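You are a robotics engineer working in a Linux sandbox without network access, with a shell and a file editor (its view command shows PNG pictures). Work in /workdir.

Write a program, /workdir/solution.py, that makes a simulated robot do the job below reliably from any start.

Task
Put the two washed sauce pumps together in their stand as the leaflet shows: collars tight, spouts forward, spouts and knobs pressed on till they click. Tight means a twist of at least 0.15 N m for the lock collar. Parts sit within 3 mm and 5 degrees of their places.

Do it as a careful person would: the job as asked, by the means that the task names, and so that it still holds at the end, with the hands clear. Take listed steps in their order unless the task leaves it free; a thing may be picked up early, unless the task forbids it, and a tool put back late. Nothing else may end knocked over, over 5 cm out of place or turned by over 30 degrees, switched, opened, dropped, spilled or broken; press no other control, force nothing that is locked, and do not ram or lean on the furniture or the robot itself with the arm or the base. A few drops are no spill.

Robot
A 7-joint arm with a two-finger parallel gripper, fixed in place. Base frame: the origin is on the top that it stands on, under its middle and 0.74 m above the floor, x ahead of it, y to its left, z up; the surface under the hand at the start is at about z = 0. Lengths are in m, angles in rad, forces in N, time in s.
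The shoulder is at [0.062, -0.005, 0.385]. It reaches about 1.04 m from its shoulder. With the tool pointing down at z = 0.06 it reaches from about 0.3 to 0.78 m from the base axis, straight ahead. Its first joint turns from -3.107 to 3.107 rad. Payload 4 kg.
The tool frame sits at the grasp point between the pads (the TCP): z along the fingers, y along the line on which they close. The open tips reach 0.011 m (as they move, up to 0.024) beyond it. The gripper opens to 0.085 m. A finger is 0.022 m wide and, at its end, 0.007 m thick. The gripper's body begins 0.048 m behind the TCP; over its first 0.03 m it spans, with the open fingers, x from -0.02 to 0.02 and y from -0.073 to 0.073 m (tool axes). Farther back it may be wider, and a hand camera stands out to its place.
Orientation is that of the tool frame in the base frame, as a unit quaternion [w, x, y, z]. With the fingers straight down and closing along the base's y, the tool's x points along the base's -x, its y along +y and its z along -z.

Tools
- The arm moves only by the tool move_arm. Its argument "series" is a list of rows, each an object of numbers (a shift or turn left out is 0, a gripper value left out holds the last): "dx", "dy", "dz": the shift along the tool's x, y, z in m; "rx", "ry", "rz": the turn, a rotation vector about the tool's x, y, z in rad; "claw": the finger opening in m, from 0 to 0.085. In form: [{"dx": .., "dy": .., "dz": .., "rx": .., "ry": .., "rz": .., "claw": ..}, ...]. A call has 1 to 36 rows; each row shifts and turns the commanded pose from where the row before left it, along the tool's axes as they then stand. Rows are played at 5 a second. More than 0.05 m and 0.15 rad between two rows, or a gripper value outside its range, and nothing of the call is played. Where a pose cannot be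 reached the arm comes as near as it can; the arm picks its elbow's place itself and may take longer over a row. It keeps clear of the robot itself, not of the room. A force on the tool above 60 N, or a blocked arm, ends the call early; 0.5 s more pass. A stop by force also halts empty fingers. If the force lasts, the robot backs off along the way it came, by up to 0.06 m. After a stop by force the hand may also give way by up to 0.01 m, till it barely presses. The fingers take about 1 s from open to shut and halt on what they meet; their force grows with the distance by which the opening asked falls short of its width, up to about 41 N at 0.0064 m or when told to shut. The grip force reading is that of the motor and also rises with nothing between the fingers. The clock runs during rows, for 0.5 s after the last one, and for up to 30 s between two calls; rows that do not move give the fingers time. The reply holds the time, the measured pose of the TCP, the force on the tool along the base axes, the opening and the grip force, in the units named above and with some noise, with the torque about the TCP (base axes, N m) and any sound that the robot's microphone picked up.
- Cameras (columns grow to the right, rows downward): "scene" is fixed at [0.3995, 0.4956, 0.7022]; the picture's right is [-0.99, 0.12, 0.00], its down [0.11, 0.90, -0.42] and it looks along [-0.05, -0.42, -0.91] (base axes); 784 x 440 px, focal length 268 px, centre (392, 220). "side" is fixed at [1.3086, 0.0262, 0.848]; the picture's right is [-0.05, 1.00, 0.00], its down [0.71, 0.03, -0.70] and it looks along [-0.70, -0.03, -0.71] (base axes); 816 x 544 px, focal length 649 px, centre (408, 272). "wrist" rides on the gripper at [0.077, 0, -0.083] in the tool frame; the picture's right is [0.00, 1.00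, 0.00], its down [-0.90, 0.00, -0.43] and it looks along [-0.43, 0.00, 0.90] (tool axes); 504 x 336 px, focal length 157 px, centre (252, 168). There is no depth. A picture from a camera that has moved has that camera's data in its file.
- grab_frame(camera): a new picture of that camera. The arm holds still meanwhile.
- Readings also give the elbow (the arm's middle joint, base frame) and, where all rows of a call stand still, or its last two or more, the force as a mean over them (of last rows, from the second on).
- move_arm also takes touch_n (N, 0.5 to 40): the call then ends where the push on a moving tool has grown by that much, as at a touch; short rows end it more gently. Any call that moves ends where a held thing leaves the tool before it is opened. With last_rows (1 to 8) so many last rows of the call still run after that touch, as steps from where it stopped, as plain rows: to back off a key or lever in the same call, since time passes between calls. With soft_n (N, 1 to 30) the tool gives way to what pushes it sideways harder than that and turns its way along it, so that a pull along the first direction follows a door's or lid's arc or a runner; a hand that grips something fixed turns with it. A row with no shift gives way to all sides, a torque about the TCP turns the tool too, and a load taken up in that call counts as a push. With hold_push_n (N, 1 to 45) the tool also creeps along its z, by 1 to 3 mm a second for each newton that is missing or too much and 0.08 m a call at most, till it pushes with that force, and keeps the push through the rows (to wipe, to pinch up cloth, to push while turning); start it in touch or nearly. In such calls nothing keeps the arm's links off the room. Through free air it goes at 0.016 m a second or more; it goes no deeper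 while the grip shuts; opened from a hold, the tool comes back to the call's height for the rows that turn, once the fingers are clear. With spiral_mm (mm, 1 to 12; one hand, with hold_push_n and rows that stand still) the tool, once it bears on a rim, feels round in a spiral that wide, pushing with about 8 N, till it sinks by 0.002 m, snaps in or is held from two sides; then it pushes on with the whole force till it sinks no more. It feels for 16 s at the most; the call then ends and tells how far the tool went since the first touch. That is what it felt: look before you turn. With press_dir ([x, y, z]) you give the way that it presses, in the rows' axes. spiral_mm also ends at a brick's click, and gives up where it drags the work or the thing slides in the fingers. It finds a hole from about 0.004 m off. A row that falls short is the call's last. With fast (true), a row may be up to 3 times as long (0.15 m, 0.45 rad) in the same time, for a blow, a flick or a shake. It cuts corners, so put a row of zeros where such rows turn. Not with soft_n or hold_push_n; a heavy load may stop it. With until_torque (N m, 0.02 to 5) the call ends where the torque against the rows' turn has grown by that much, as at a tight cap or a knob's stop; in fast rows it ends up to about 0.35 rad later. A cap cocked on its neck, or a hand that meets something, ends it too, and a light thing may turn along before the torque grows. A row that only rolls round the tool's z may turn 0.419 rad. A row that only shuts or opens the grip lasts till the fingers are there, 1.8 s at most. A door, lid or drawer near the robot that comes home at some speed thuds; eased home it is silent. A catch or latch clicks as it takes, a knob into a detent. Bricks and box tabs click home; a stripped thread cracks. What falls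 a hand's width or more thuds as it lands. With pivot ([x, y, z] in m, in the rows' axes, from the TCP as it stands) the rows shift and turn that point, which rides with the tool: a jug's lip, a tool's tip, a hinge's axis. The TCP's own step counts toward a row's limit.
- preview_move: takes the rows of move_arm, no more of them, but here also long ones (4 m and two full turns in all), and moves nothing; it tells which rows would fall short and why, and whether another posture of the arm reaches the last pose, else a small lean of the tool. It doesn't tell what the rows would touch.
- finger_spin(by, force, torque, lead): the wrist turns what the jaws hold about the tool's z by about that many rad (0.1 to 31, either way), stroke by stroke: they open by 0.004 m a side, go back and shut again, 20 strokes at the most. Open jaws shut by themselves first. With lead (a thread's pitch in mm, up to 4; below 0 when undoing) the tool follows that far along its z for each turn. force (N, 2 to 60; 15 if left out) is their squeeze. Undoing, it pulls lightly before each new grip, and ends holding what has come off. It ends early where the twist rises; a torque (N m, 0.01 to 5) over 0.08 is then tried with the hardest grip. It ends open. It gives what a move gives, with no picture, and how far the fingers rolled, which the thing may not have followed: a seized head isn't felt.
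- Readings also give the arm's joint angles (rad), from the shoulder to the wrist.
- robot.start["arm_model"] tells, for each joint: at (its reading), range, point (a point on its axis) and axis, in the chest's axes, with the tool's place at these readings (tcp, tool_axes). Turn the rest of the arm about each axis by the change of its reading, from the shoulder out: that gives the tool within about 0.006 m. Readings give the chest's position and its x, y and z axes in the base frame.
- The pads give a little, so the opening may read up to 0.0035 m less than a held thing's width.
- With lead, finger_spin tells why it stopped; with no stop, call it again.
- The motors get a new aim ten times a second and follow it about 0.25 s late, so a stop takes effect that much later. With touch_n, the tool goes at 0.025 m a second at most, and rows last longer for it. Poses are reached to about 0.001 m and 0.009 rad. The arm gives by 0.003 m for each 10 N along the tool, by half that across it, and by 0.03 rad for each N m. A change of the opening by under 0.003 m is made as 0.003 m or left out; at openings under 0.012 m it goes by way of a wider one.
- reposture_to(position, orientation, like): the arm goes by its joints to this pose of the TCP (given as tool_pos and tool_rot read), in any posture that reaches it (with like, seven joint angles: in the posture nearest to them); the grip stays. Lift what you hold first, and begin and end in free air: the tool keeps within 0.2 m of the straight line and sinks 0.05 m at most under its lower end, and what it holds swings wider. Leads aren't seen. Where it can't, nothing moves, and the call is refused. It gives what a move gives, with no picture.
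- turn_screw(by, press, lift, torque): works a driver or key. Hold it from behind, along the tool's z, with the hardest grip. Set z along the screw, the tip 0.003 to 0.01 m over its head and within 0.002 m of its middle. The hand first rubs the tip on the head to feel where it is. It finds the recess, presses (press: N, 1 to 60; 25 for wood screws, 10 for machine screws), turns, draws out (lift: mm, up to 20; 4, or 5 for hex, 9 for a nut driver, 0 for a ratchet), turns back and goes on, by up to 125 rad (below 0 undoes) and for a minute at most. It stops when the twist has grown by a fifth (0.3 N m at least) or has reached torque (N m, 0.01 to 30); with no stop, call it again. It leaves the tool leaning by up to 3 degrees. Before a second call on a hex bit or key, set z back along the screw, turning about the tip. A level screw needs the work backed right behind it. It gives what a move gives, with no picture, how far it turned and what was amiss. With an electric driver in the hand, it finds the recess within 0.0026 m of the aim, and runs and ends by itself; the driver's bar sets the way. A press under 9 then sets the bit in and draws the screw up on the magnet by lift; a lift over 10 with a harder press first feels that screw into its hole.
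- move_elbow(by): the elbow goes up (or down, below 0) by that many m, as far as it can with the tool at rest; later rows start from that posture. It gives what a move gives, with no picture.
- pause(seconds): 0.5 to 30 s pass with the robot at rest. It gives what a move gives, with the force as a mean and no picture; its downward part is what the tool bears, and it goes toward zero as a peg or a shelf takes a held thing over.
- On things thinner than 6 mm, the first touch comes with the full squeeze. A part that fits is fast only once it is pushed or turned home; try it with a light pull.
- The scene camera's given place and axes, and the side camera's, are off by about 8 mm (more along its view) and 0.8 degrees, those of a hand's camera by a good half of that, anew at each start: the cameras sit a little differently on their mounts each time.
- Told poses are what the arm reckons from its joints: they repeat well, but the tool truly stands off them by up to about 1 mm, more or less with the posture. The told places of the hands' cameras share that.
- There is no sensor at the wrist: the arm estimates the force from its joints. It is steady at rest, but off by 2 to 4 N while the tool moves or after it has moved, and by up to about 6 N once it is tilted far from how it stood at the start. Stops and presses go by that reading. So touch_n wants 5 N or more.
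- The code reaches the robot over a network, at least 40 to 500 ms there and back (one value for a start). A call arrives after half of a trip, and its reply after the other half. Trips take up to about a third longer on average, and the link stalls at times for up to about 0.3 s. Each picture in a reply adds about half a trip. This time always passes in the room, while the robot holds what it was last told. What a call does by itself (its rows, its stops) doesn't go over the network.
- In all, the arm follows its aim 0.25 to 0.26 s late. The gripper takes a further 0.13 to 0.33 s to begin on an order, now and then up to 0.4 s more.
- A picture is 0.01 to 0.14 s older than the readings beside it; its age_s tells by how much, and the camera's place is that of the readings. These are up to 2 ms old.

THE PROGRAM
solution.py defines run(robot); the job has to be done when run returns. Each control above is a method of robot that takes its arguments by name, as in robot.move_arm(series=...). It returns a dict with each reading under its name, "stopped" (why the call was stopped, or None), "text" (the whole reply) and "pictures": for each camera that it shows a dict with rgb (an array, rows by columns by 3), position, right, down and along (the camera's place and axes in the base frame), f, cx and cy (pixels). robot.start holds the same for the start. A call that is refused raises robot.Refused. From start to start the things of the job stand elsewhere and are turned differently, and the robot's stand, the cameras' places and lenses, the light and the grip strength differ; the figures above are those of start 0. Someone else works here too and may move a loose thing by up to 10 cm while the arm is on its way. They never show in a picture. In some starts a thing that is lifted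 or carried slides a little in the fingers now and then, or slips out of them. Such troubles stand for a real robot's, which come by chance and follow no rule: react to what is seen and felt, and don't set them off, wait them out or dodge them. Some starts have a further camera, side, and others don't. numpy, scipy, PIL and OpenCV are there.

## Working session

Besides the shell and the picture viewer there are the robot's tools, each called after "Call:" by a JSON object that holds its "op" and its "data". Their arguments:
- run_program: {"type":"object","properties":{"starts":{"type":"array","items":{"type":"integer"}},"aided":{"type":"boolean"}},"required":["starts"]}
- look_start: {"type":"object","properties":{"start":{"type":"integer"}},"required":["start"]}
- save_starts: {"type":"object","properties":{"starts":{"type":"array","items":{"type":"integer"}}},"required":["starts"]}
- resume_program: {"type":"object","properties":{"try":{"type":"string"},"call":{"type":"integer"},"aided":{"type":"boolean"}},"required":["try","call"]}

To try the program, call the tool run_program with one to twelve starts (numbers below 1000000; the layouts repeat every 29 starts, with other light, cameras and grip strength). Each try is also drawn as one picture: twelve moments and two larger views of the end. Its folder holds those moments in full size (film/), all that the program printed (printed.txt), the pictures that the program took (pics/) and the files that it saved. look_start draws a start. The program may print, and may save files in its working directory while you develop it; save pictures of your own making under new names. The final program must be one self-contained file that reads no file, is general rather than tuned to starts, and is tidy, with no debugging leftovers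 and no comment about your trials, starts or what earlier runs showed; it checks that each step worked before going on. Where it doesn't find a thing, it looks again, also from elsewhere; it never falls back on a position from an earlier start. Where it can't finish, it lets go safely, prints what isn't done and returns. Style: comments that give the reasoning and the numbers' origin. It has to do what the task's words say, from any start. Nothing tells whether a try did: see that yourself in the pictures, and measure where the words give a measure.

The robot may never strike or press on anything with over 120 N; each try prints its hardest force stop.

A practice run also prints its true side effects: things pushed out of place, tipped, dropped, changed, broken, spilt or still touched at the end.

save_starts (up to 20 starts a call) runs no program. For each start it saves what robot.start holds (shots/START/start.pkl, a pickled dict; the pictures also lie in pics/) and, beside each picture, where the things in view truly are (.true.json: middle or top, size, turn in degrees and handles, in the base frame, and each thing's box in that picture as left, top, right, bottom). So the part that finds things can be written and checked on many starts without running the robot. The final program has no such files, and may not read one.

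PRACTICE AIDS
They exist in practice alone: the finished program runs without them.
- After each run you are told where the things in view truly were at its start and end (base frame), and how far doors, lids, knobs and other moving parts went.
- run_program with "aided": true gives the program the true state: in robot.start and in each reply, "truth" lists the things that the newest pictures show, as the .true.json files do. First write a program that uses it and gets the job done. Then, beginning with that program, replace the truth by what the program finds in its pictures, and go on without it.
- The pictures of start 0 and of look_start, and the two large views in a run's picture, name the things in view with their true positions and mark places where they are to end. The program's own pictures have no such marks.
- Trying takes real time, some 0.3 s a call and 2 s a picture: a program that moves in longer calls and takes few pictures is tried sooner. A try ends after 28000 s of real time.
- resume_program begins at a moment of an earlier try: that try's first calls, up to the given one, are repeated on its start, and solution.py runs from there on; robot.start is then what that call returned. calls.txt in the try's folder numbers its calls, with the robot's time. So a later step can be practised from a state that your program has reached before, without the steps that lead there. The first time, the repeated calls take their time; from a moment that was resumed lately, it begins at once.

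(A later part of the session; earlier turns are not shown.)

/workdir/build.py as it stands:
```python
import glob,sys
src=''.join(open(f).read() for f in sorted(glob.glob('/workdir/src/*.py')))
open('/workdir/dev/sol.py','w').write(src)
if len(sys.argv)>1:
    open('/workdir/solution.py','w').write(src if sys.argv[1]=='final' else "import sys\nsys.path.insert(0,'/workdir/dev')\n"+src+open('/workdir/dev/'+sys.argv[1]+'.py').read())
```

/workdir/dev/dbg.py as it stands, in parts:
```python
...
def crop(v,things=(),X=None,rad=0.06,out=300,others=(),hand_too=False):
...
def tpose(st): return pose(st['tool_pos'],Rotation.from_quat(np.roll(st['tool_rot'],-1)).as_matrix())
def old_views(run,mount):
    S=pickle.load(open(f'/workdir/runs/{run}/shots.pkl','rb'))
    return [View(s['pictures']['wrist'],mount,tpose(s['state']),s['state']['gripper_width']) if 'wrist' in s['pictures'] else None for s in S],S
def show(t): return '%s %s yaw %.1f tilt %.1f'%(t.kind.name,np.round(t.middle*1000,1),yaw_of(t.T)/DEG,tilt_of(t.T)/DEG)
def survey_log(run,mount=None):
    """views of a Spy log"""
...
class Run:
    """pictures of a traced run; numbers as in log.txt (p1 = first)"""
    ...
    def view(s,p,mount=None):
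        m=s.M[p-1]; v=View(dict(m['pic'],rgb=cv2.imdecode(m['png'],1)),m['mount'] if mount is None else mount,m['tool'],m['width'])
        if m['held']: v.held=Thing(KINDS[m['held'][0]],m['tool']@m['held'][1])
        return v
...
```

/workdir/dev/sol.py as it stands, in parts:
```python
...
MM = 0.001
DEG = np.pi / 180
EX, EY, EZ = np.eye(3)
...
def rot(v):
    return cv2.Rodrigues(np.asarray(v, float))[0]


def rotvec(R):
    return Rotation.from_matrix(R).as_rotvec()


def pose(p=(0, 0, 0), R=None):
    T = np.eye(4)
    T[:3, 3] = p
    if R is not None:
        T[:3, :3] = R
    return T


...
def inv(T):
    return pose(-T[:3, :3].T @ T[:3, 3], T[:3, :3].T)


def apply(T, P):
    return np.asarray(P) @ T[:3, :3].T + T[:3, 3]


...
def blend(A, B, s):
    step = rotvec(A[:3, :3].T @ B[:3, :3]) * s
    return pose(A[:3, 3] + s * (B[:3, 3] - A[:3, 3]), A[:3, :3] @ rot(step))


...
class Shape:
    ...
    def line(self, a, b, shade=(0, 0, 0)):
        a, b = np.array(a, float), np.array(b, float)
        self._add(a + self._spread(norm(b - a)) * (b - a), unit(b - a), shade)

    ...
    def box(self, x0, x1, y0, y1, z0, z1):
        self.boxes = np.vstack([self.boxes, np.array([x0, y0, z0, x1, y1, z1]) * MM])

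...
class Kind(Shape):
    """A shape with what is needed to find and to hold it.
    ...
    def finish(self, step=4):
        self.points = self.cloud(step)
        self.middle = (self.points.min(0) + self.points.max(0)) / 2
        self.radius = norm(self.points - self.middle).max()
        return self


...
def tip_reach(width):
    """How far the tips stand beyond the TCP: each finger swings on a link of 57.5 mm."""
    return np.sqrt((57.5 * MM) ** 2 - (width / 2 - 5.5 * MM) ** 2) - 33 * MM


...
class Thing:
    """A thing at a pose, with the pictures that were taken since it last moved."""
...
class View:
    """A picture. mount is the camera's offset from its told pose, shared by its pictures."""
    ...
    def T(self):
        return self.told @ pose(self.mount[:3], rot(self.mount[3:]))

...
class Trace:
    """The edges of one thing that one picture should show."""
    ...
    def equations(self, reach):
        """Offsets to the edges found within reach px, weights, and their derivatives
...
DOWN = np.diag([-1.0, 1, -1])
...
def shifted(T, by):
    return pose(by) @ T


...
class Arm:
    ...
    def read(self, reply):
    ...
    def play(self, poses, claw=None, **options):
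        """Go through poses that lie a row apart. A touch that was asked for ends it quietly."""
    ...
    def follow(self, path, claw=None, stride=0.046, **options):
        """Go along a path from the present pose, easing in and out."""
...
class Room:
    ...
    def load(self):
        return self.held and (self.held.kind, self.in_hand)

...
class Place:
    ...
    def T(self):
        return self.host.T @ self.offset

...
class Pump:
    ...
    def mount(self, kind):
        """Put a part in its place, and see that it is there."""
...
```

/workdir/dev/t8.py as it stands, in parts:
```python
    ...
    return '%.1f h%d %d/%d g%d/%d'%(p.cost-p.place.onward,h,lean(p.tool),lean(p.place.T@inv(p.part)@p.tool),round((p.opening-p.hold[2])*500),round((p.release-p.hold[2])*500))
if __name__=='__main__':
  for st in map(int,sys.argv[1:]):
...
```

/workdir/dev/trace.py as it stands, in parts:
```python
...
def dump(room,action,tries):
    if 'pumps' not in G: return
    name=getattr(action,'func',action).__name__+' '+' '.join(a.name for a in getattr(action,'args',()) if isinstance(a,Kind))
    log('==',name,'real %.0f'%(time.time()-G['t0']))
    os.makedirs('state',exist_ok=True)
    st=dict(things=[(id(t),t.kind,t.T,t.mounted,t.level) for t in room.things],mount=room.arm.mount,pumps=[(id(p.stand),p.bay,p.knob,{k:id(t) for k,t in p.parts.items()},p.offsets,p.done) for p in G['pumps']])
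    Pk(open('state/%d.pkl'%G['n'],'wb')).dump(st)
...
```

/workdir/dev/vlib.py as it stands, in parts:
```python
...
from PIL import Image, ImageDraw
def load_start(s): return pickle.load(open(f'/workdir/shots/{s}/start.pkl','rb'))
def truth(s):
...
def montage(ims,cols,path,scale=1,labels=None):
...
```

View /tmp/a.png

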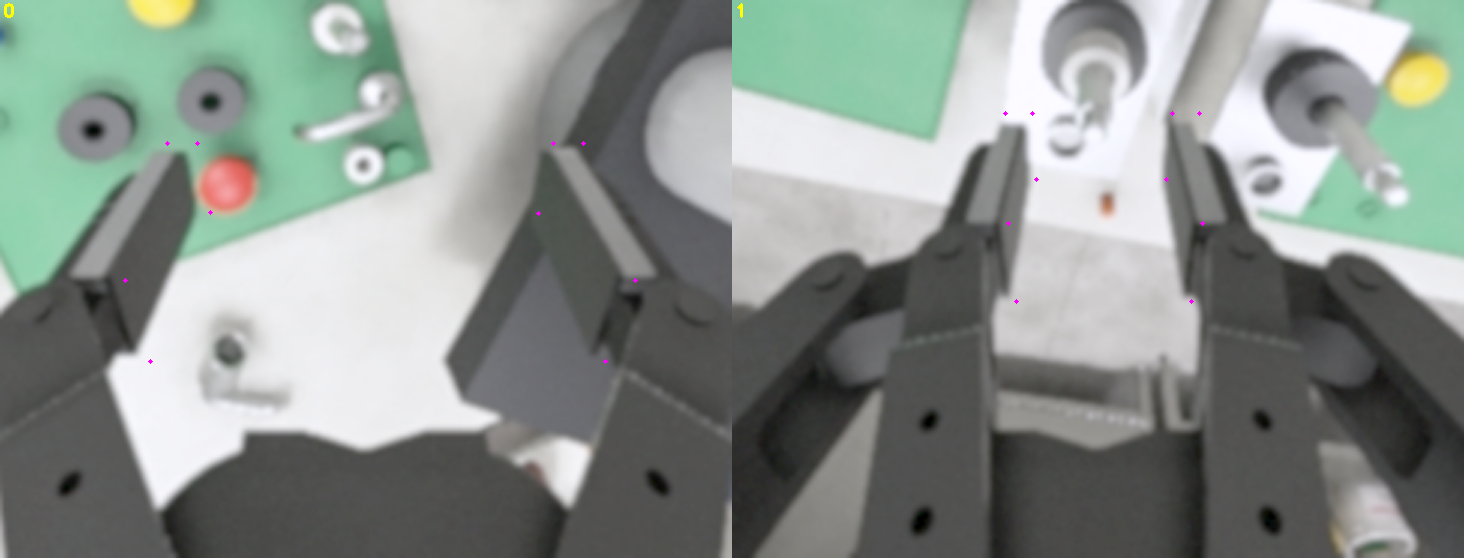

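```bash
cd /workdir/dev && cat > t12.py <<'E'
from dbg import *
import sys
def fingers(width,g):
    k=Kind('f',2); h=width/MM/2+g['h']; tip=tip_reach(width)/MM+g['tip']; a,b=g['x1'],g['x0']; L=g['L']; t=g['t']; k.lab=[]
    def ln(n,p,q):
        n0=len(k.fixed); k.line(p,q); k.lab+=[n]*(len(k.fixed)-n0)
    for s in(-1,1):
        ln('tiptop',(a,s*(h+1.5),tip),(a,s*(h+t-1.5),tip))
        ln('tipin',(a-2,s*h,tip),(b+2,s*h,tip))
        ln('low',(b,s*h,tip-2),(b,s*h,tip-L+2))
        ln('ridge',(a,s*h,tip-3),(a,s*h,tip-L+2))
        ln('outer',(a,s*(h+t),tip-2),(a,s*(h+t),tip-L+2))
        ln('back',(a,s*(h+1.5),tip-L),(a,s*(h+t-1.5),tip-L))
    k.box(0,1,0,1,-500,-499); k.finish(); k.boxes=k.boxes[:0]; k.lab=np.array(k.lab); return k
G0=dict(h=0,tip=0,x1=11,x0=-11,L=37.5,t=7)
own=np.diag(np.repeat([4*MM,0.5*DEG],3)**-2.)
def ffit(v,g,reaches=(8,6,5,4,3,2,2,1.5,1.5)):
    T,v.tool=v.tool,None
    th=Thing(fingers(v.width,g),T)
    for r in reaches:
        tr=Trace(th,v,[]); o,w,J,K=tr.equations(r); w=w*4
        v.mount+=np.linalg.solve(own+K.T@(K*w[:,None]),-own@v.mount+K.T@(w*o))
    tr=Trace(th,v,[]); o,w,J,K=tr.equations(1.5); v.tool=T
    return th,tr,o,w
if __name__=='__main__':
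    V=[]
    for s in range(40):
        st=pickle.load(open(f'/workdir/shots/{s}/start.pkl','rb'))
        V.append(View(st['pictures']['wrist'],np.zeros(6),tpose(st),min(st['gripper_width'],0.085)))
    g=dict(G0); rows=[];ims=[]
    for v in V:
        th,tr,o,w=ffit(v,g); lab=th.kind.lab[tr.index]; side=np.sign(th.kind.fixed[tr.index,1])
        sg=np.sign(np.where(np.isin(lab,['tiptop','back']),tr.normals[:,1],tr.normals[:,0]*side))
        rows.append([np.average((o*sg)[lab==n],weights=w[lab==n]+1e-9) for n in('tiptop','tipin','low','ridge','outer','back')]+list(v.mount[:3]*1000)+list(v.mount[3:]/DEG))
        T,v.tool=v.tool,None
        ims.append(crop(v,[th],apply(T,(0,0,-0.008)),0.065,400)[90:310]); v.tool=T
    rows=np.array(rows); print(np.round(rows[:12],2)); print(np.round(np.median(rows,0),2)); print(np.round(rows.mean(0),2)); print(np.round(rows.std(0),2))
    montage(ims[:9],3,'/tmp/a.png')
E
python3 t12.py
```

```text
[[ 0.86 -0.13 -0.25  0.1  -0.04 -0.59 -0.88  0.56 -4.38  0.1  -0.89 -1.57]
 [ 0.68 -0.48 -0.27  0.87  0.03  0.15 -0.37  0.32 -0.32  0.31  0.68  0.34]
 [-0.16 -0.44 -1.02  0.24 -0.03  0.47  1.37 -0.15  2.59 -0.16  0.09  0.1 ]
 [ 0.52 -0.24 -0.62  0.24  0.15 -0.06  0.88  1.12 -6.64  0.12 -0.25 -1.11]
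 [ 0.34 -0.19 -0.43  0.19  0.3   0.27 -0.38 -2.8   1.22 -0.12  0.08  0.01]
 [-0.33  0.19 -0.62  0.46 -0.24 -0.1  -1.47 -3.12 -0.35  0.22  0.75 -1.54]
 [ 0.24 -0.23 -0.3  -0.25  0.01 -0.08  2.11  0.92  1.1   0.3   0.65  0.41]
 [ 0.03 -0.25 -0.26  0.2   0.09 -0.08 -1.96 -1.06  5.99  0.01  0.74  1.33]
 [-0.48 -0.3  -0.94  0.4   0.04  0.35 -0.07  0.3   1.02 -0.35  0.1  -0.05]
 [-0.35 -0.26 -0.64  0.39  0.1   0.26 -1.01  3.12 -3.99 -0.42  0.08  0.23]
 [-0.33  0.06  0.09  0.93 -0.57 -0.07 -1.36  3.12 -4.84 -0.23 -0.53  0.18]
 [ 0.13  0.21  0.11  0.17 -0.38 -0.18 -2.28  0.16  3.73 -0.05  0.28  0.32]]
[ 0.12 -0.08 -0.27  0.24 -0.05  0.01 -0.32  0.2  -0.43  0.04  0.08 -0.02]
[ 0.09 -0.12 -0.3   0.27 -0.15  0.02 -0.29  0.12 -0.51  0.03  0.06 -0.1 ]
[0.49 0.24 0.34 0.28 0.28 0.34 1.47 1.68 3.54 0.26 0.59 0.68]
```

View /tmp/a.png

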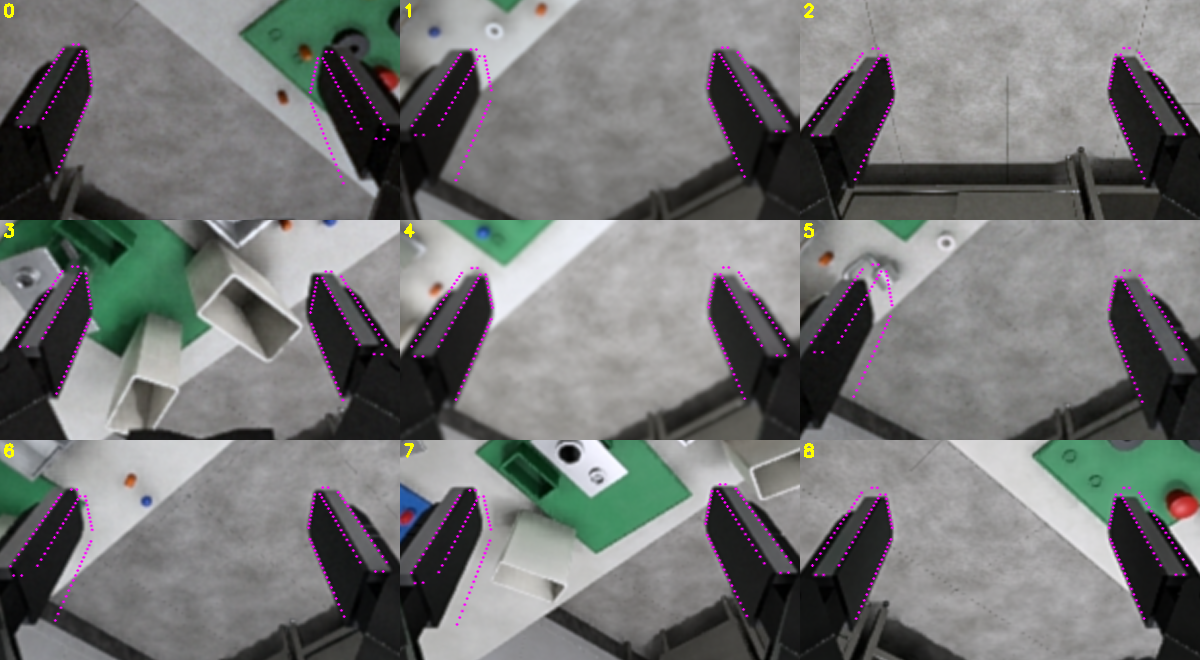

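```bash
cd /workdir/dev && cat > t13.py <<'E'
from dbg import *
out={}
for run in sorted(glob.glob('/workdir/runs/01[78]_*')):
    s,V,tr=survey_log(run.split('/')[-1])
    V=[v for v in V if v.width>0.084]
    m=np.percentile([v.image for v in V],60,axis=0).astype(np.float32)
    out[run.split('/')[-1]]=m
    print(run,len(V),V[0].f,V[0].centre,np.abs(np.diff(m[190:260,150:210],axis=1)).max(), np.round((inv(V[0].tool)@V[0].told)[:3],4).tolist())
pickle.dump(out,open('/tmp/med.pkl','wb'))
ims=[]
for k in ('018_start3','018_start7'):
    m=out[k]
    for x0 in (140,295):
        im=(255*(m[185:280,x0:x0+70]/255)**0.5).astype(np.uint8)
        ims.append(cv2.resize(im,None,fx=5.5,fy=5.5,interpolation=cv2.INTER_CUBIC))
montage(ims,4,'/tmp/a.png')
E
python3 t13.py
```

```text
/workdir/runs/017_start0 10 157.0 [251.5 167.5] 72.72072 [[0.0008, -0.9039, -0.4278, 0.0782], [1.0, 0.0004, 0.001, 0.0005], [-0.0008, -0.4278, 0.9039, -0.082]]
/workdir/runs/017_start12 10 157.0 [251.5 167.5] 66.11429 [[-0.0004, -0.9028, -0.4301, 0.0778], [1.0, -0.0002, -0.0005, -0.0001], [0.0004, -0.4301, 0.9028, -0.0819]]
/workdir/runs/017_start2 10 157.0 [251.5 167.5] 116.58267 [[0.0, -0.9018, -0.4321, 0.0761], [1.0, -0.0008, 0.0017, -0.0013], [-0.0019, -0.4321, 0.9018, -0.0828]]
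/workdir/runs/017_start23 10 157.0 [251.5 167.5] 74.17315 [[-0.0, -0.9031, -0.4293, 0.075], [1.0, -0.0001, 0.0001, 0.0002], [-0.0001, -0.4293, 0.9031, -0.083]]
/workdir/runs/017_start6 10 157.0 [251.5 167.5] 81.64201 [[0.0002, -0.9026, -0.4304, 0.0752], [1.0, -0.0002, 0.0009, -0.0008], [-0.0009, -0.4304, 0.9026, -0.0824]]
/workdir/runs/017_start9 10 157.0 [251.5 167.5] 80.842575 [[-0.0, -0.9019, -0.432, 0.0787], [1.0, -0.0005, 0.001, 0.001], [-0.0011, -0.432, 0.9019, -0.082]]
/workdir/runs/018_start1 15 157.0 [251.5 167.5] 57.787506 [[0.0014, -0.9022, -0.4314, 0.0755], [1.0, 0.0017, -0.0004, 0.0004], [0.0011, -0.4314, 0.9022, -0.083]]
/workdir/runs/018_start10 15 157.0 [251.5 167.5] 88.50716 [[-0.0011, -0.9036, -0.4285, 0.0774], [1.0, -0.0021, 0.0019, 0.0007], [-0.0027, -0.4285, 0.9036, -0.0825]]
/workdir/runs/018_start11 25 157.0 [251.5 167.5] 115.58792 [[0.0027, -0.9027, -0.4303, 0.0752], [1.0, 0.003, 0.0, -0.0008], [0.0012, -0.4303, 0.9027, -0.0836]]
/workdir/runs/018_start3 24 157.0 [251.5 167.5] 81.95036 [[-0.0018, -0.9036, -0.4284, 0.0778], [1.0, -0.0013, -0.0014, -0.0011], [0.0007, -0.4284, 0.9036, -0.0819]]
/workdir/runs/018_start4 24 157.0 [251.5 167.5] 49.29888 [[0.0016, -0.9018, -0.4321, 0.0763], [1.0, 0.0, 0.0036, 0.0014], [-0.0033, -0.4321, 0.9018, -0.0824]]
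/workdir/runs/018_start5 15 157.0 [251.5 167.5] 75.472984 [[-0.0012, -0.9025, -0.4306, 0.0759], [1.0, -0.0014, 0.0003, 0.0017], [-0.0009, -0.4306, 0.9025, -0.0832]]
/workdir/runs/018_start7 15 157.0 [251.5 167.5] 90.04074 [[0.0001, -0.9037, -0.4282, 0.0773], [1.0, -0.0001, 0.0004, 0.001], [-0.0004, -0.4282, 0.9037, -0.0827]]
/workdir/runs/018_start8 15 157.0 [251.5 167.5] 97.44539 [[-0.0016, -0.9019, -0.4319, 0.0755], [1.0, -0.0017, 0.0, 0.0004], [-0.0008, -0.4319, 0.9019, -0.0827]]
```

View /tmp/a.png

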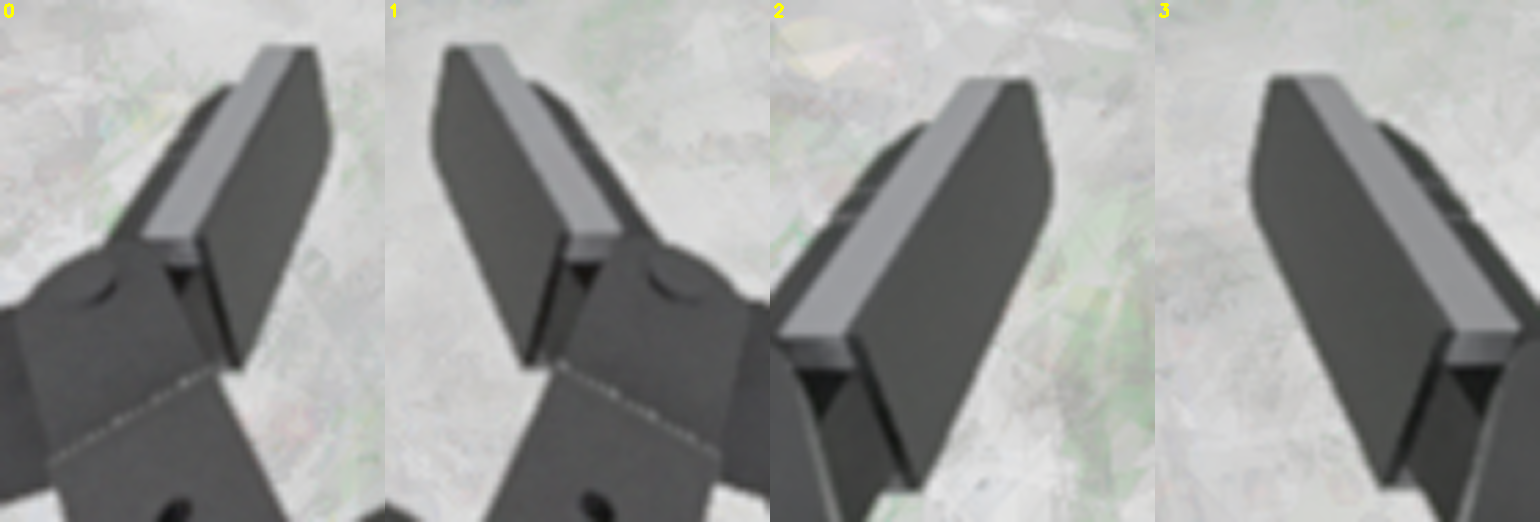

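```bash
cd /workdir/dev && cat > t14.py <<'E'
from dbg import *
R=Run('021_start4')
for p in list(range(1,12))+list(range(95,119)):
    v=R.view(p); D=inv(v.tool)@v.told
    print(p,np.round(D[:3,3]*1000,1),np.round(rotvec(D[:3,:3])/DEG,2),R.M[p-1]['pic'].get('age_s'), bool(v.held))
print(R.M[5]['pic'])
for s in range(6):
    st=pickle.load(open(f'/workdir/shots/{s}/start.pkl','rb'))
    v=View(st['pictures']['wrist'],np.zeros(6),tpose(st),0.085); D=inv(v.tool)@v.told; print(s,np.round(D[:3,3]*1000,1),np.round(rotvec(D[:3,:3])/DEG,2),v.f)
E
python3 t14.py; sed -n 395,425p /workdir/runs/021_start4/moves.txt | cut -c1-170
```

```text
1 [ 75.8   1.4 -82.5] [-20.1  -19.87  88.35] 0.044 False
2 [ 77.4   2.1 -82.3] [-19.87 -19.89  88.41] 0.016 False
3 [ 78.4   0.7 -82.7] [-19.93 -19.89  88.37] 0.026 False
4 [ 78.3  -1.4 -82. ] [-19.9  -20.06  88.38] 0.035 False
5 [ 78.    0.6 -82. ] [-19.94 -19.86  88.59] 0.037 False
6 [ 78.1  -0.8 -81.4] [-19.88 -20.09  88.37] 0.045 False
7 [ 78.4  -0.2 -80.9] [-19.9  -20.08  88.46] 0.021 False
8 [ 77.1   1.9 -82.2] [-19.91 -19.93  88.53] 0.029 False
9 [ 76.9   1.7 -82.3] [-20.05 -19.94  88.43] 0.032 False
10 [ 76.6   2.4 -82.2] [-19.81 -19.82  88.46] 0.026 False
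11 [ 77.2   2.1 -82.1] [-20.07 -19.95  88.41] 0.034 False
95 [ 79.    0.  -82.1] [-19.99 -20.04  88.27] 0.014 False
96 [ 78.2   1.2 -82.7] [-19.84 -19.93  88.43] 0.042 False
97 [ 77.2  -0.7 -81.7] [-19.94 -20.08  88.4 ] 0.045 False
98 [ 77.5  -1.2 -82.5] [-19.74 -20.08  88.33] 0.043 False
99 [ 75.7  -1.3 -82.6] [-20.11 -20.15  88.23] 0.04 True
100 [ 75.8  -1.  -82.1] [-20.06 -20.04  88.41] 0.04 False
101 [ 78.1  -1.6 -83.2] [-19.85 -20.11  88.45] 0.023 False
102 [ 77.9  -1.4 -82.9] [-19.94 -20.11  88.44] 0.044 False
103 [ 76.   -1.7 -82.8] [-20.05 -20.05  88.29] 0.033 False
104 [ 77.8   2.  -82.4] [-19.82 -19.98  88.61] 0.044 False
105 [ 76.2  -1.3 -81.6] [-20.11 -20.04  88.3 ] 0.033 True
106 [ 76.   -1.1 -81.3] [-20.1  -20.13  88.4 ] 0.044 False
107 [ 78.1  -1.4 -82.9] [-19.91 -20.08  88.43] 0.039 False
108 [ 77.   -1.9 -82.6] [-19.96 -20.06  88.34] 0.033 False
109 [ 76.2  -1.7 -82.1] [-20.1  -19.99  88.31] 0.027 False
110 [ 76.3  -1.7 -82.1] [-20.1  -19.99  88.31] 0.013 False
111 [ 77.6  -1.2 -82.7] [-19.84 -20.08  88.42] 0.036 False
112 [ 78.4  -2.3 -82.2] [-19.94 -20.13  88.27] 0.044 False
113 [ 78.6  -1.1 -82.3] [-19.89 -20.07  88.46] 0.037 False
114 [ 78.6  -0.2 -82.6] [-19.84 -20.04  88.3 ] 0.028 False
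115 [ 74.4  -0.4 -83. ] [-19.9  -20.19  88.91] 0.045 True
116 [ 75.6  -0.8 -83. ] [-20.12 -20.24  88.4 ] 0.03 True
117 [ 75.5  -1.3 -82.2] [-20.15 -20.11  88.38] 0.027 False
118 [ 77.3  -1.8 -82.9] [-20.05 -20.2   88.55] 0.029 False
{'position': array([ 0.6563, -0.4339,  0.4487]), 'right': array([-0.0057, -1.    , -0.0014]), 'down': array([-0.9957,  0.0056,  0.093 ]), 'along': array([-0.093 ,  0.0019, -0.9957]), 'f': 157.0, 'cx': 252.0, 'cy': 168.0, 'age_s': 0.045}
0 [ 78.5  -0.4 -82.5] [-19.93 -19.89  88.42] 157.0
1 [ 75.6  -0.1 -82.2] [-19.98 -20.03  88.38] 157.0
2 [ 75.8   1.1 -82.2] [-19.97 -19.93  88.4 ] 157.0
3 [ 76.1  -1.2 -82.6] [-19.93 -20.12  88.44] 157.0
4 [ 75.    0.7 -82.3] [-20.1  -20.02  88.44] 157.0
5 [ 75.5   1.2 -82.4] [-20.   -20.02  88.46] 157.0
598 1142.1 move_arm 1  [536.0 -81.2 228.6] F [-3.1, 1.6, 0.7] w35.7   
599 1143.3 move_arm 1  [535.9 -81.1 228.3] F [-3.1, 1.7, 0.6] w35.7   
600 1145.0 move_arm 3 {'touch_n': 7} [536.2 -81.1 227.1] F [-2.9, 2.2, 0.3] w35.7  stopped in row 3: the force on the tool changed by as much as was aske 
601 1146.2 move_arm 1  [536.3 -81.2 229.1] F [-2.7, 1.0, -0.4] w35.7   
602 1147.4 move_arm 1  [536.7 -77.4 228.2] F [-3.5, 0.2, -0.7] w35.7   
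603 1148.6 move_arm 1  [537.3 -78.6 228.0] F [-1.9, 0.3, -1.3] w35.7   
604 1149.7 move_arm 1  [536.4 -77.3 228.5] F [-2.5, 1.2, -0.5] w35.7   
605 1151.5 move_arm 3 {'touch_n': 7} [537.6 -77.7 225.1] F [-2.2, -0.6, 0.4] w35.7  stopped in row 3: the force on the tool changed by as much as was aske 
606 1152.7 move_arm 1  [537.2 -77.7 228.0] F [-1.8, 0.0, -0.2] w35.7   
607 1154.0 move_arm 1  [536.8 -81.0 228.3] F [-2.3, 1.1, 0.6] w35.7   
608 1155.2 move_arm 1  [538.6 -81.3 228.4] F [-3.4, 1.1, -0.2] w35.7   
609 1156.4 move_arm 1  [537.2 -80.4 228.5] F [-2.5, 0.1, -0.7] w35.7   
610 1158.0 move_arm 3 {'touch_n': 7} [537.2 -80.1 226.5] F [-2.7, 1.5, -0.8] w35.7  stopped in row 3: the force on the tool changed by as much as was aske 
611 1159.2 move_arm 1  [537.3 -80.3 229.2] F [-3.0, 0.4, -0.8] w35.7   
612 1160.5 move_arm 1  [535.6 -80.1 227.9] F [-1.7, -1.6, -0.9] w35.7   
613 1161.7 move_arm 1  [535.5 -79.7 228.3] F [-2.3, -1.1, -1.0] w35.7   
614 1163.3 move_arm 3 {'touch_n': 7} [535.9 -79.4 226.4] F [-2.8, 0.4, -0.3] w35.7  stopped in row 3: the force on the tool changed by as much as was aske 
615 1164.5 move_arm 1  [535.9 -79.5 228.5] F [-2.7, -0.8, -1.2] w35.7   
616 1165.7 move_arm 1  [538.0 -78.9 228.1] F [-3.6, -1.0, -2.0] w35.7   
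617 1166.9 move_arm 1  [539.1 -80.1 228.4] F [-2.6, -2.1, -1.6] w35.7   
618 1168.0 move_arm 1  [538.7 -78.9 229.0] F [-2.8, -1.1, -0.1] w35.7   
619 1169.8 move_arm 3 {'touch_n': 7} [539.9 -78.3 225.1] F [-2.5, -0.4, 0.6] w35.7  stopped in row 3: the force on the tool changed by as much as was aske 
620 1171.4 move_arm 1  [539.8 -78.5 225.2] F [-2.6, -0.9, 0.3] w48.1   
621 1173.4 move_arm 5  [550.5 -57.7 274.9] F [-1.9, -0.2, -1.7] w48.1 thud, thud  
624 1177.7 move_arm 10  [536.5 6.2 191.5] F [-2.5, 1.0, 0.3] w48.1   
627 1184.2 move_arm 13  [281.4 380.2 194.9] F [-1.7, -0.9, 1.4] w48.1   
630 1187.8 move_arm 7  [431.1 232.7 193.7] F [-2.5, 1.4, 1.1] w48.1   
633 1191.5 move_arm 7  [578.3 83.0 193.4] F [-2.5, 1.5, 1.3] w48.1   
636 1195.2 move_arm 7  [727.4 -64.7 193.9] F [-3.5, 1.9, 0.0] w48.1   
639 1198.8 move_arm 7  [824.3 -233.8 194.2] F [-1.8, 1.2, 1.2] w48.1   
642 1202.6 move_arm 8  [657.0 -432.3 195.1] F [-0.3, 1.1, 2.9] w48.1   
```

```bash
cd /workdir/dev && cat > t14.py <<'E'
from dbg import *
N=pose((0.077,0,-0.083),np.array([[0,1,0],[-0.9027,0,-0.4303],[-0.4303,0,0.9027]]).T)
for r in ('021_start4','021_start3','020_start7'):
    R=Run(r); rows=[]
    for p in range(1,len(R.M)+1):
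        m=R.M[p-1]; pic=m['pic']; u,_,vv=np.linalg.svd(np.array([pic[k] for k in('right','down','along')]).T); told=pose(pic['position'],u@vv)
        C=m['tool']@N
        rows.append([*(told-C)[:3,3]*1000,*rotvec(told[:3,:3]@C[:3,:3].T)/DEG,*C[:3,3]*1000,*m['tool'][:2,0]])
    rows=np.array(rows); print(r,np.round(rows[:,:6].mean(0),2),np.round(rows[:,:6].std(0),2))
    if r[-1]=='4': print(np.round(rows[np.r_[0:12,94:118]],2))
E
python3 t14.py
```

```text
021_start4 [ 1.58  0.71 -0.69  0.1  -0.04 -0.04] [0.35 0.34 0.28 0.07 0.07 0.09]
[[   1.48    0.54   -1.05    0.13   -0.07    0.02  342.82  409.06  442.65   -0.81    0.5 ]
 [   1.88    0.61   -1.08    0.13    0.01   -0.04  544.32  203.09  436.08    0.03    0.97]
 [   1.3     0.91   -0.36    0.08   -0.07    0.03  636.9   135.19  429.66    0.5     0.87]
 [   1.56    1.16   -0.95    0.1    -0.01    0.01  727.94  -32.56  436.45    0.97    0.03]
 [   1.3     0.61   -0.55    0.12   -0.14   -0.15  755.   -187.21  426.45    0.47    0.87]
 [   1.6     0.78   -1.14    0.13   -0.      0.03  654.7  -434.68  449.84    0.94   -0.01]
 [   1.87    0.69   -1.54    0.12    0.02   -0.08  566.53 -381.79  437.24    0.97   -0.02]
 [   1.87    0.08   -0.79    0.09   -0.01   -0.14  412.43   17.52  430.69    0.      1.  ]
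 [   1.52    0.79   -0.69    0.03   -0.07   -0.03  209.68  159.31  430.69   -0.5     0.87]
 [   2.32    0.88   -0.74    0.2     0.11   -0.06   74.98  321.32  431.04   -0.5     0.87]
 [   1.69    1.23   -0.94    0.02   -0.08   -0.02  475.31   23.37  261.64   -0.5     0.87]
 [   1.59    0.57   -0.72    0.14    0.04    0.    575.21    0.63  262.32    0.87    0.5 ]
 [   1.73    0.98   -0.91    0.03    0.06    0.09  525.37   22.12  310.11    0.87    0.49]
 [   1.65    0.45   -0.32    0.14   -0.03   -0.05  568.75  173.25  162.42    0.5     0.87]
 [   0.88    0.52   -1.02    0.09   -0.02   -0.01  531.72  107.28  168.82    0.81   -0.5 ]
 [   1.03    0.75   -0.48    0.15   -0.19    0.01  612.07   94.85  164.08    0.87   -0.49]
 [   1.78    0.47   -0.38    0.13   -0.14    0.12  495.92 -151.87  332.88   -0.5    -0.86]
 [   1.53    0.54   -0.9     0.08   -0.02   -0.04  491.57 -154.94  304.4    -0.51   -0.86]
 [   1.81    0.86   -0.12    0.12   -0.11   -0.07  595.09  -36.26  307.72    0.87   -0.47]
 [   1.51    0.65   -0.35    0.1    -0.04   -0.08  260.29  163.45  169.55    0.86   -0.47]
 [   1.54    0.98   -0.82    0.11   -0.01    0.04  273.16   85.12  163.22    0.     -1.  ]
 [   2.01    0.17   -0.93    0.12   -0.09   -0.22  237.59  284.63  116.73    0.11    0.86]
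 [   1.63    0.98   -0.8     0.11   -0.04    0.07  432.37 -137.18  286.5    -0.22   -0.84]
 [   1.49    1.35   -1.03    0.16   -0.03   -0.04  425.21 -163.75  255.13   -0.23   -0.86]
 [   1.66    0.62   -0.37    0.08   -0.06   -0.05  525.54   33.48  307.77    0.86   -0.47]
 [   1.62    0.98   -0.43    0.06   -0.05    0.02  490.88  -59.28  305.73    0.5    -0.86]
 [   1.93    0.6    -0.65    0.06    0.07    0.07  425.87  -25.    307.95   -0.04   -0.97]
 [   1.93    0.5    -0.55    0.06    0.07    0.08  425.87  -25.    307.95   -0.04   -0.97]
 [   1.13    0.59   -0.53    0.1    -0.12   -0.03  527.97   33.21  307.73    0.87   -0.47]
 [   2.36    1.31   -0.75    0.15   -0.01    0.07  337.54  155.59  182.25    0.86   -0.5 ]
 [   1.7     0.92   -0.5     0.11   -0.03   -0.07  304.7   221.28  183.2     0.97    0.03]
 [   1.48    0.57   -0.44    0.15   -0.03    0.06  372.02  198.13  179.84    0.98    0.22]
 [   1.63    2.1     0.01    0.     -0.07   -0.56  500.07 -150.6   340.19   -0.49   -0.87]
 [   1.32    0.68   -0.6     0.16   -0.19   -0.03  517.78 -111.58  371.7    -0.47   -0.79]
 [   1.63    0.24   -1.34    0.16   -0.08   -0.03  532.77  -86.14  383.04   -0.46   -0.78]
 [   1.66    0.43   -0.49    0.17   -0.1    -0.18  575.14    8.67  297.89    0.5    -0.66]]
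021_start3 [ 0.48 -1.5  -0.63 -0.07 -0.05 -0.05] [0.24 0.24 0.19 0.05 0.05 0.05]
020_start7 [-1.17 -0.51 -0.49 -0.11  0.07  0.02] [0.26 0.29 0.28 0.06 0.06 0.06]
```

```bash
cd /workdir/dev && cat > t14.py <<'E'
from dbg import *
from scipy.optimize import least_squares
N=pose((0.077,0,-0.083),np.array([[0,1,0],[-0.9027,0,-0.4303],[-0.4303,0,0.9027]]).T)
def told_of(pic):
    u,_,vv=np.linalg.svd(np.array([pic[k] for k in('right','down','along')]).T); return pose(pic['position'],u@vv)
P=lambda x:pose(x[:3]*MM,rot(x[3:]*DEG))
for r in ('021_start4','021_start3','020_start7'):
    R=Run(r); D=[(told_of(m['pic']),m['tool']) for m in R.M]
    def res(x):
        o=[]
        for told,tool in D:
            C=P(x[:6])@tool@N@P(x[6:]); o.append([*(told-C)[:3,3]*1000,*rotvec(told[:3,:3]@C[:3,:3].T)/DEG*5])
        return np.ravel(o)
    s=least_squares(res,np.zeros(12),loss='soft_l1',f_scale=0.3); e=res(s.x).reshape(-1,6)
    print(r,np.round(s.x,3),np.round(e.std(0),2))
    st=pickle.load(open(f'/workdir/shots/{r.split("start")[1]}/start.pkl','rb'))
    told=told_of(st['pictures']['wrist']); C=P(s.x[:6])@tpose(st)@N@P(s.x[6:]); print(' start',np.round([*(told-C)[:3,3]*1000,*rotvec(told[:3,:3]@C[:3,:3].T)/DEG],2),st['chest position'],st['chest axes'])
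    print(np.round(e[107:111],2))
E
python3 t14.py
```

```text
021_start4 [ 1.815  1.101 -0.703  0.074 -0.04   0.007  0.038  0.001  0.364  0.006 -0.015  0.036] [0.34 0.34 0.32 0.36 0.36 0.45]
 start [ 0.35 -0.   -0.31 -0.01 -0.05 -0.03] [-0.0, -0.0002, 0.3849] [[1.0, 0.0, 0.0], [0.0, 1.0, 0.0], [0.0, 0.0, 1.0]]
[[ 0.12  0.1   0.33 -0.03 -0.03  0.26]
 [ 0.27 -0.22  0.14 -0.12  0.6   0.53]
 [ 0.27 -0.32  0.24 -0.09  0.59  0.54]
 [-0.31 -0.11  0.08  0.17 -0.33 -0.01]]
021_start3 [ 0.664 -1.676 -0.884 -0.043 -0.03  -0.004  0.     0.109  0.064  0.017 -0.011  0.041] [0.23 0.23 0.26 0.26 0.25 0.26]
 start [ 0.31  0.19  0.2  -0.07 -0.03 -0.05] [0.0, -0.0, 0.3847] [[1.0, 0.0004, 0.0], [-0.0004, 1.0, 0.0], [0.0, 0.0, 1.0]]
[[-0.08  0.01 -0.26 -0.13  0.26  0.01]
 [ 0.03 -0.01  0.14 -0.18 -0.04 -0.34]
 [-0.02  0.29 -0.06 -0.26  0.63  0.2 ]
 [-1.03  0.06 -0.06 -0.2  -0.28  0.59]]
020_start7 [-1.385 -0.857  0.21  -0.072  0.054  0.     0.029  0.093  0.175  0.004  0.021 -0.012] [0.26 0.29 0.37 0.3  0.32 0.31]
 start [-0.06  0.   -0.26 -0.05  0.    0.03] [0.0, -0.0001, 0.3849] [[1.0, 0.0, 0.0], [0.0, 1.0, 0.0], [0.0, 0.0, 1.0]]
[[-0.01  0.11 -0.23 -0.17 -0.11  0.12]
 [-0.43 -0.08  0.1  -0.33 -0.14 -0.14]
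 [ 0.06 -0.09  0.48  0.21 -0.27 -0.18]
 [-0.09  0.39  0.2  -0.06 -0.21 -0.18]]
```

```bash
cd /workdir
cat > dev/small.py <<'E'

def run(robot):
    arm=Arm(robot)
    T0=pose((0.53,-0.07,0.30),rot(EZ*1.0)@DOWN)
    arm.follow([blend(arm.T,T0,0.5),T0])
    f=lambda v:np.round(np.asarray(v)*1000,2).tolist()
    def rest(): arm.read(robot.pause(seconds=0.5))
    def step(name,goal,n=1,**o):
        A=arm.T; arm.play([blend(A,goal,(k+1)/n) for k in range(n)],**o); B=arm.T; rest()
        print(name,'ask',f((goal-A)[:3,3]),'err',f((B-goal)[:3,3]),'then',f((arm.T-B)[:3,3]),'ang',np.round(rotvec(arm.T[:3,:3]@goal[:3,:3].T)/DEG,2).tolist(),arm.stop[:20])
    for k in range(3):
        A=arm.T; rest(); print('pause',f((arm.T-A)[:3,3]))
    for k in range(5): step('zero',arm.T)
    for k in range(6): step('settle',T0)
    for k in range(6): step('x',shifted(arm.T,EX*0.5*MM*(1 if k<3 else -1)))
    for k in range(4): step('y2',shifted(arm.T,EY*2*MM*(-1)**k))
    for k in range(4):
        step('down3',shifted(T0,-EZ*12*MM),3,touch_n=7); step('up',T0)
    for k in range(3):
        step('down8',shifted(T0,-EZ*12*MM),8); step('up8',T0,8)
E
python3 build.py small
```

```text
(no output)
```

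Call:
{"op": "run_program", "data": {"starts": [4], "aided": true}}

```text
start 4: the program crashed; ended at 4 s after 1 calls; force stops 0; side effects: none; picture: runs/022_start4/film.png
truly, at the start (base frame, m): sauce jar middle [0.726, -0.152, 0.062], turned 34.0 degrees; pump cover middle [0.737, -0.382, 0.055], turned -35.0 degrees; pump plunger middle [0.327, 0.012, 0.077], turned -45.0 degrees; portion ring middle [0.544, 0.132, 0.008], turned 109.0 degrees; outlet valve middle [0.358, 0.338, 0.007], turned 45.0 degrees; sauce jar middle [0.67, -0.012, 0.059], turned 26.0 degrees; pump cover middle [0.576, -0.212, 0.063], turned 130.0 degrees; valve ball middle [0.463, 0.156, 0.017], turned -51.0 degrees; pump plunger middle [0.286, 0.054, 0.077], turned -45.0 degrees; portion ring middle [0.216, 0.132, 0.016], turned 111.0 degrees; outlet valve middle [0.563, 0.069, 0.011], turned 93.0 degrees; lock collar middle [0.384, 0.182, 0.017], turned -45.0 degrees; ketchup knob middle [0.295, 0.18, 0.021], turned -41.0 degrees; sauce spout middle [0.249, 0.098, 0.04], turned 135.0 degrees; lock collar middle [0.329, 0.135, 0.017], turned -45.0 degrees; mustard knob middle [0.384, 0.087, 0.021], turned -45.0 degrees
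truly, at the end (base frame, m): sauce jar middle [0.726, -0.152, 0.062], turned 34.0 degrees; pump cover middle [0.737, -0.382, 0.055], turned -35.0 degrees; valve ball middle [0.617, 0.053, 0.009], turned -52.0 degrees; pump plunger middle [0.327, 0.012, 0.077], turned -45.0 degrees; portion ring middle [0.544, 0.132, 0.008], turned 109.0 degrees; outlet valve middle [0.358, 0.338, 0.007], turned 45.0 degrees; sauce jar middle [0.67, -0.012, 0.059], turned 26.0 degrees; pump cover middle [0.576, -0.212, 0.063], turned 130.0 degrees; valve ball middle [0.463, 0.156, 0.017], turned -51.0 degrees; pump plunger middle [0.286, 0.054, 0.077], turned -45.0 degrees; portion ring middle [0.216, 0.132, 0.016], turned 111.0 degrees; outlet valve middle [0.563, 0.069, 0.011], turned 93.0 degrees; lock collar middle [0.384, 0.182, 0.017], turned -45.0 degrees; ketchup knob middle [0.295, 0.18, 0.021], turned -41.0 degrees; sauce spout middle [0.249, 0.098, 0.04], turned 135.0 degrees; lock collar middle [0.329, 0.135, 0.017], turned -45.0 degrees
Traceback (most recent call last):
  File "solution.py", line 2488, in run
    arm.follow([blend(arm.T,T0,0.5),T0])
    ~~~~~~~~~~^^^^^^^^^^^^^^^^^^^^^^^^^^
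  File "solution.py", line 932, in follow
    self.play([blend(path[k], path[k + 1], p - k) for k, p in places], claw, **options)
    ~~~~~~~~~^^^^^^^^^^^^^^^^^^^^^^^^^^^^^^^^^^^^^^^^^^^^^^^^^^^^^^^^^^^^^^^^^^^^^^^^^^
  File "solution.py", line 923, in play
    raise Trouble('a pose was out of reach')
<run_path>.Trouble: a pose was out of reach
```

```bash
cd /workdir && sed -i 's/T0=pose((0.53,-0.07,0.30),rot(EZ\*1.0)@DOWN)/T0=pose((0.53,-0.07,0.30),rot(EZ*2.0)@DOWN)/; s/arm.follow(\[blend(arm.T,T0,0.5),T0\])/arm.follow(chart_line(arm.chart(),to_chart(T0)))/' dev/small.py && python3 build.py small
```

```text
(no output)
```

Call:
{"op": "run_program", "data": {"starts": [4], "aided": true}}

```text
start 4: the program ran to its end; ended at 117 s after 74 calls; force stops 0; side effects: none; picture: runs/023_start4/film.png
truly, at the start (base frame, m): sauce jar middle [0.726, -0.152, 0.062], turned 34.0 degrees; pump cover middle [0.737, -0.382, 0.055], turned -35.0 degrees; pump plunger middle [0.327, 0.012, 0.077], turned -45.0 degrees; portion ring middle [0.544, 0.132, 0.008], turned 109.0 degrees; outlet valve middle [0.358, 0.338, 0.007], turned 45.0 degrees; sauce jar middle [0.67, -0.012, 0.059], turned 26.0 degrees; pump cover middle [0.576, -0.212, 0.063], turned 130.0 degrees; valve ball middle [0.463, 0.156, 0.017], turned -51.0 degrees; pump plunger middle [0.286, 0.054, 0.077], turned -45.0 degrees; portion ring middle [0.216, 0.132, 0.016], turned 111.0 degrees; outlet valve middle [0.563, 0.069, 0.011], turned 93.0 degrees; lock collar middle [0.384, 0.182, 0.017], turned -45.0 degrees; ketchup knob middle [0.295, 0.18, 0.021], turned -41.0 degrees; sauce spout middle [0.249, 0.098, 0.04], turned 135.0 degrees; lock collar middle [0.329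, 0.135, 0.017], turned -45.0 degrees; mustard knob middle [0.384, 0.087, 0.021], turned -45.0 degrees
truly, at the end (base frame, m): sauce jar middle [0.726, -0.152, 0.062], turned 34.0 degrees; pump cover middle [0.737, -0.382, 0.055], turned -35.0 degrees; valve ball middle [0.617, 0.053, 0.009], turned -52.0 degrees; pump plunger middle [0.327, 0.012, 0.077], turned -45.0 degrees; portion ring middle [0.544, 0.132, 0.008], turned 109.0 degrees; outlet valve middle [0.358, 0.338, 0.007], turned 45.0 degrees; sauce jar middle [0.67, -0.012, 0.059], turned 26.0 degrees; pump cover middle [0.576, -0.212, 0.063], turned 130.0 degrees; valve ball middle [0.463, 0.156, 0.017], turned -51.0 degrees; pump plunger middle [0.286, 0.054, 0.077], turned -45.0 degrees; portion ring middle [0.216, 0.132, 0.016], turned 111.0 degrees; outlet valve middle [0.563, 0.069, 0.011], turned 93.0 degrees; lock collar middle [0.384, 0.182, 0.017], turned -45.0 degrees; ketchup knob middle [0.295, 0.18, 0.021], turned -41.0 degrees; sauce spout middle [0.249, 0.098, 0.04], turned 135.0 degrees; lock collar middle [0.329, 0.135, 0.017], turned -45.0 degrees
settle ask [0.2, 0.5, 0.2] err [0.7, 0.3, -0.3] then [-0.1, 0.0, 0.0] ang [-0.06, -0.1, -0.1] 
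settle ask [-0.6, -0.3, 0.3] err [-0.2, -0.5, -0.1] then [0.0, 0.1, -0.1] ang [-0.06, -0.1, -0.1] 
settle ask [0.2, 0.4, 0.2] err [0.0, -0.4, 0.5] then [-0.1, 0.2, 0.0] ang [0.38, 0.17, 0.41] 
x ask [0.5, 0.0, 0.0] err [0.5, 0.7, 0.0] then [-0.1, -0.1, -0.1] ang [0.0, 0.0, 0.0] 
x ask [0.5, 0.0, 0.0] err [-0.5, 0.0, 0.0] then [0.0, 0.0, 0.0] ang [0.0, 0.0, 0.0] 
x ask [0.5, 0.0, 0.0] err [-0.5, 0.0, 0.0] then [0.0, 0.0, 0.0] ang [0.0, 0.0, 0.0] 
x ask [-0.5, 0.0, 0.0] err [0.5, 0.1, 0.0] then [0.0, -0.1, 0.0] ang [0.0, 0.0, 0.0] 
x ask [-0.5, 0.0, 0.0] err [0.5, 0.0, 0.0] then [0.0, 0.0, 0.0] ang [0.0, 0.0, 0.0] 
x ask [-0.5, 0.0, 0.0] err [-0.5, -0.7, -0.1] then [0.1, 0.1, 0.1] ang [0.0, 0.0, 0.0] 
y2 ask [0.0, 2.0, 0.0] err [-0.4, 0.3, -0.3] then [0.0, -0.2, 0.0] ang [0.0, 0.0, 0.0] 
y2 ask [0.0, -2.0, 0.0] err [0.1, -0.1, 0.1] then [0.1, 0.4, 0.1] ang [0.0, 0.0, 0.0] 
y2 ask [0.0, 2.0, 0.0] err [0.2, -0.3, -0.1] then [-0.1, -0.2, 0.0] ang [0.0, 0.0, 0.0] 
y2 ask [0.0, -2.0, 0.0] err [-0.3, 0.9, -0.3] then [0.0, 0.2, 0.0] ang [0.0, 0.0, 0.0] 
down3 ask [0.5, -0.8, -11.9] err [0.2, -0.6, -0.3] then [0.0, 0.0, 0.3] ang [-0.29, 0.19, 0.06] 
up ask [-0.2, 0.6, 12.0] err [-0.6, 0.2, 0.1] then [0.1, -0.3, -0.3] ang [-0.06, -0.1, 0.06] 
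down3 ask [0.5, 0.1, -11.8] err [0.1, 0.3, 0.5] then [0.0, 0.0, 0.1] ang [-0.06, -0.1, 0.06] 
up ask [-0.1, -0.3, 11.4] err [0.5, -0.2, -0.1] then [0.0, 0.3, 0.1] ang [-0.06, -0.1, 0.06] 
down3 ask [-0.5, -0.1, -12.0] err [0.2, -0.8, -0.2] then [-0.1, 0.1, 0.1] ang [0.22, 0.13, -0.35] 
up ask [-0.1, 0.7, 12.1] err [-0.9, 0.5, -0.1] then [0.0, -0.3, -0.4] ang [0.16, 0.03, 0.16] 
down3 ask [0.9, -0.2, -11.5] err [0.2, 0.2, 0.6] then [0.1, -0.1, 0.4] ang [-0.06, -0.1, -0.19] 
up ask [-0.3, -0.1, 11.0] err [-0.1, 0.4, -0.6] then [0.1, -0.3, -0.2] ang [-0.06, -0.1, -0.19] 
down8 ask [0.0, -0.1, -11.2] err [0.4, -0.4, 0.4] then [0.0, 0.0, 0.1] ang [-0.22, -0.13, 0.32] 
up8 ask [-0.4, 0.4, 11.5] err [-0.1, 0.5, -0.2] then [-0.1, -0.1, -0.2] ang [0.28, 0.23, -0.35] 
down8 ask [0.2, -0.4, -11.6] err [0.9, -0.2, -0.2] then [0.0, 0.0, 0.3] ang [-0.16, -0.03, 0.32] 
up8 ask [-0.9, 0.2, 11.9] err [-0.8, 0.2, 0.5] then [0.0, -0.1, -0.1] ang [-0.06, -0.1, -0.25] 
down8 ask [0.8, -0.1, -12.4] err [0.3, -0.4, -0.2] then [0.0, 0.0, 0.2] ang [0.12, 0.19, 0.16] 
up8 ask [-0.3, 0.4, 12.0] err [0.0, 0.4, -0.2] then [-0.1, 0.0, -0.1] ang [0.12, 0.19, 0.16]
```

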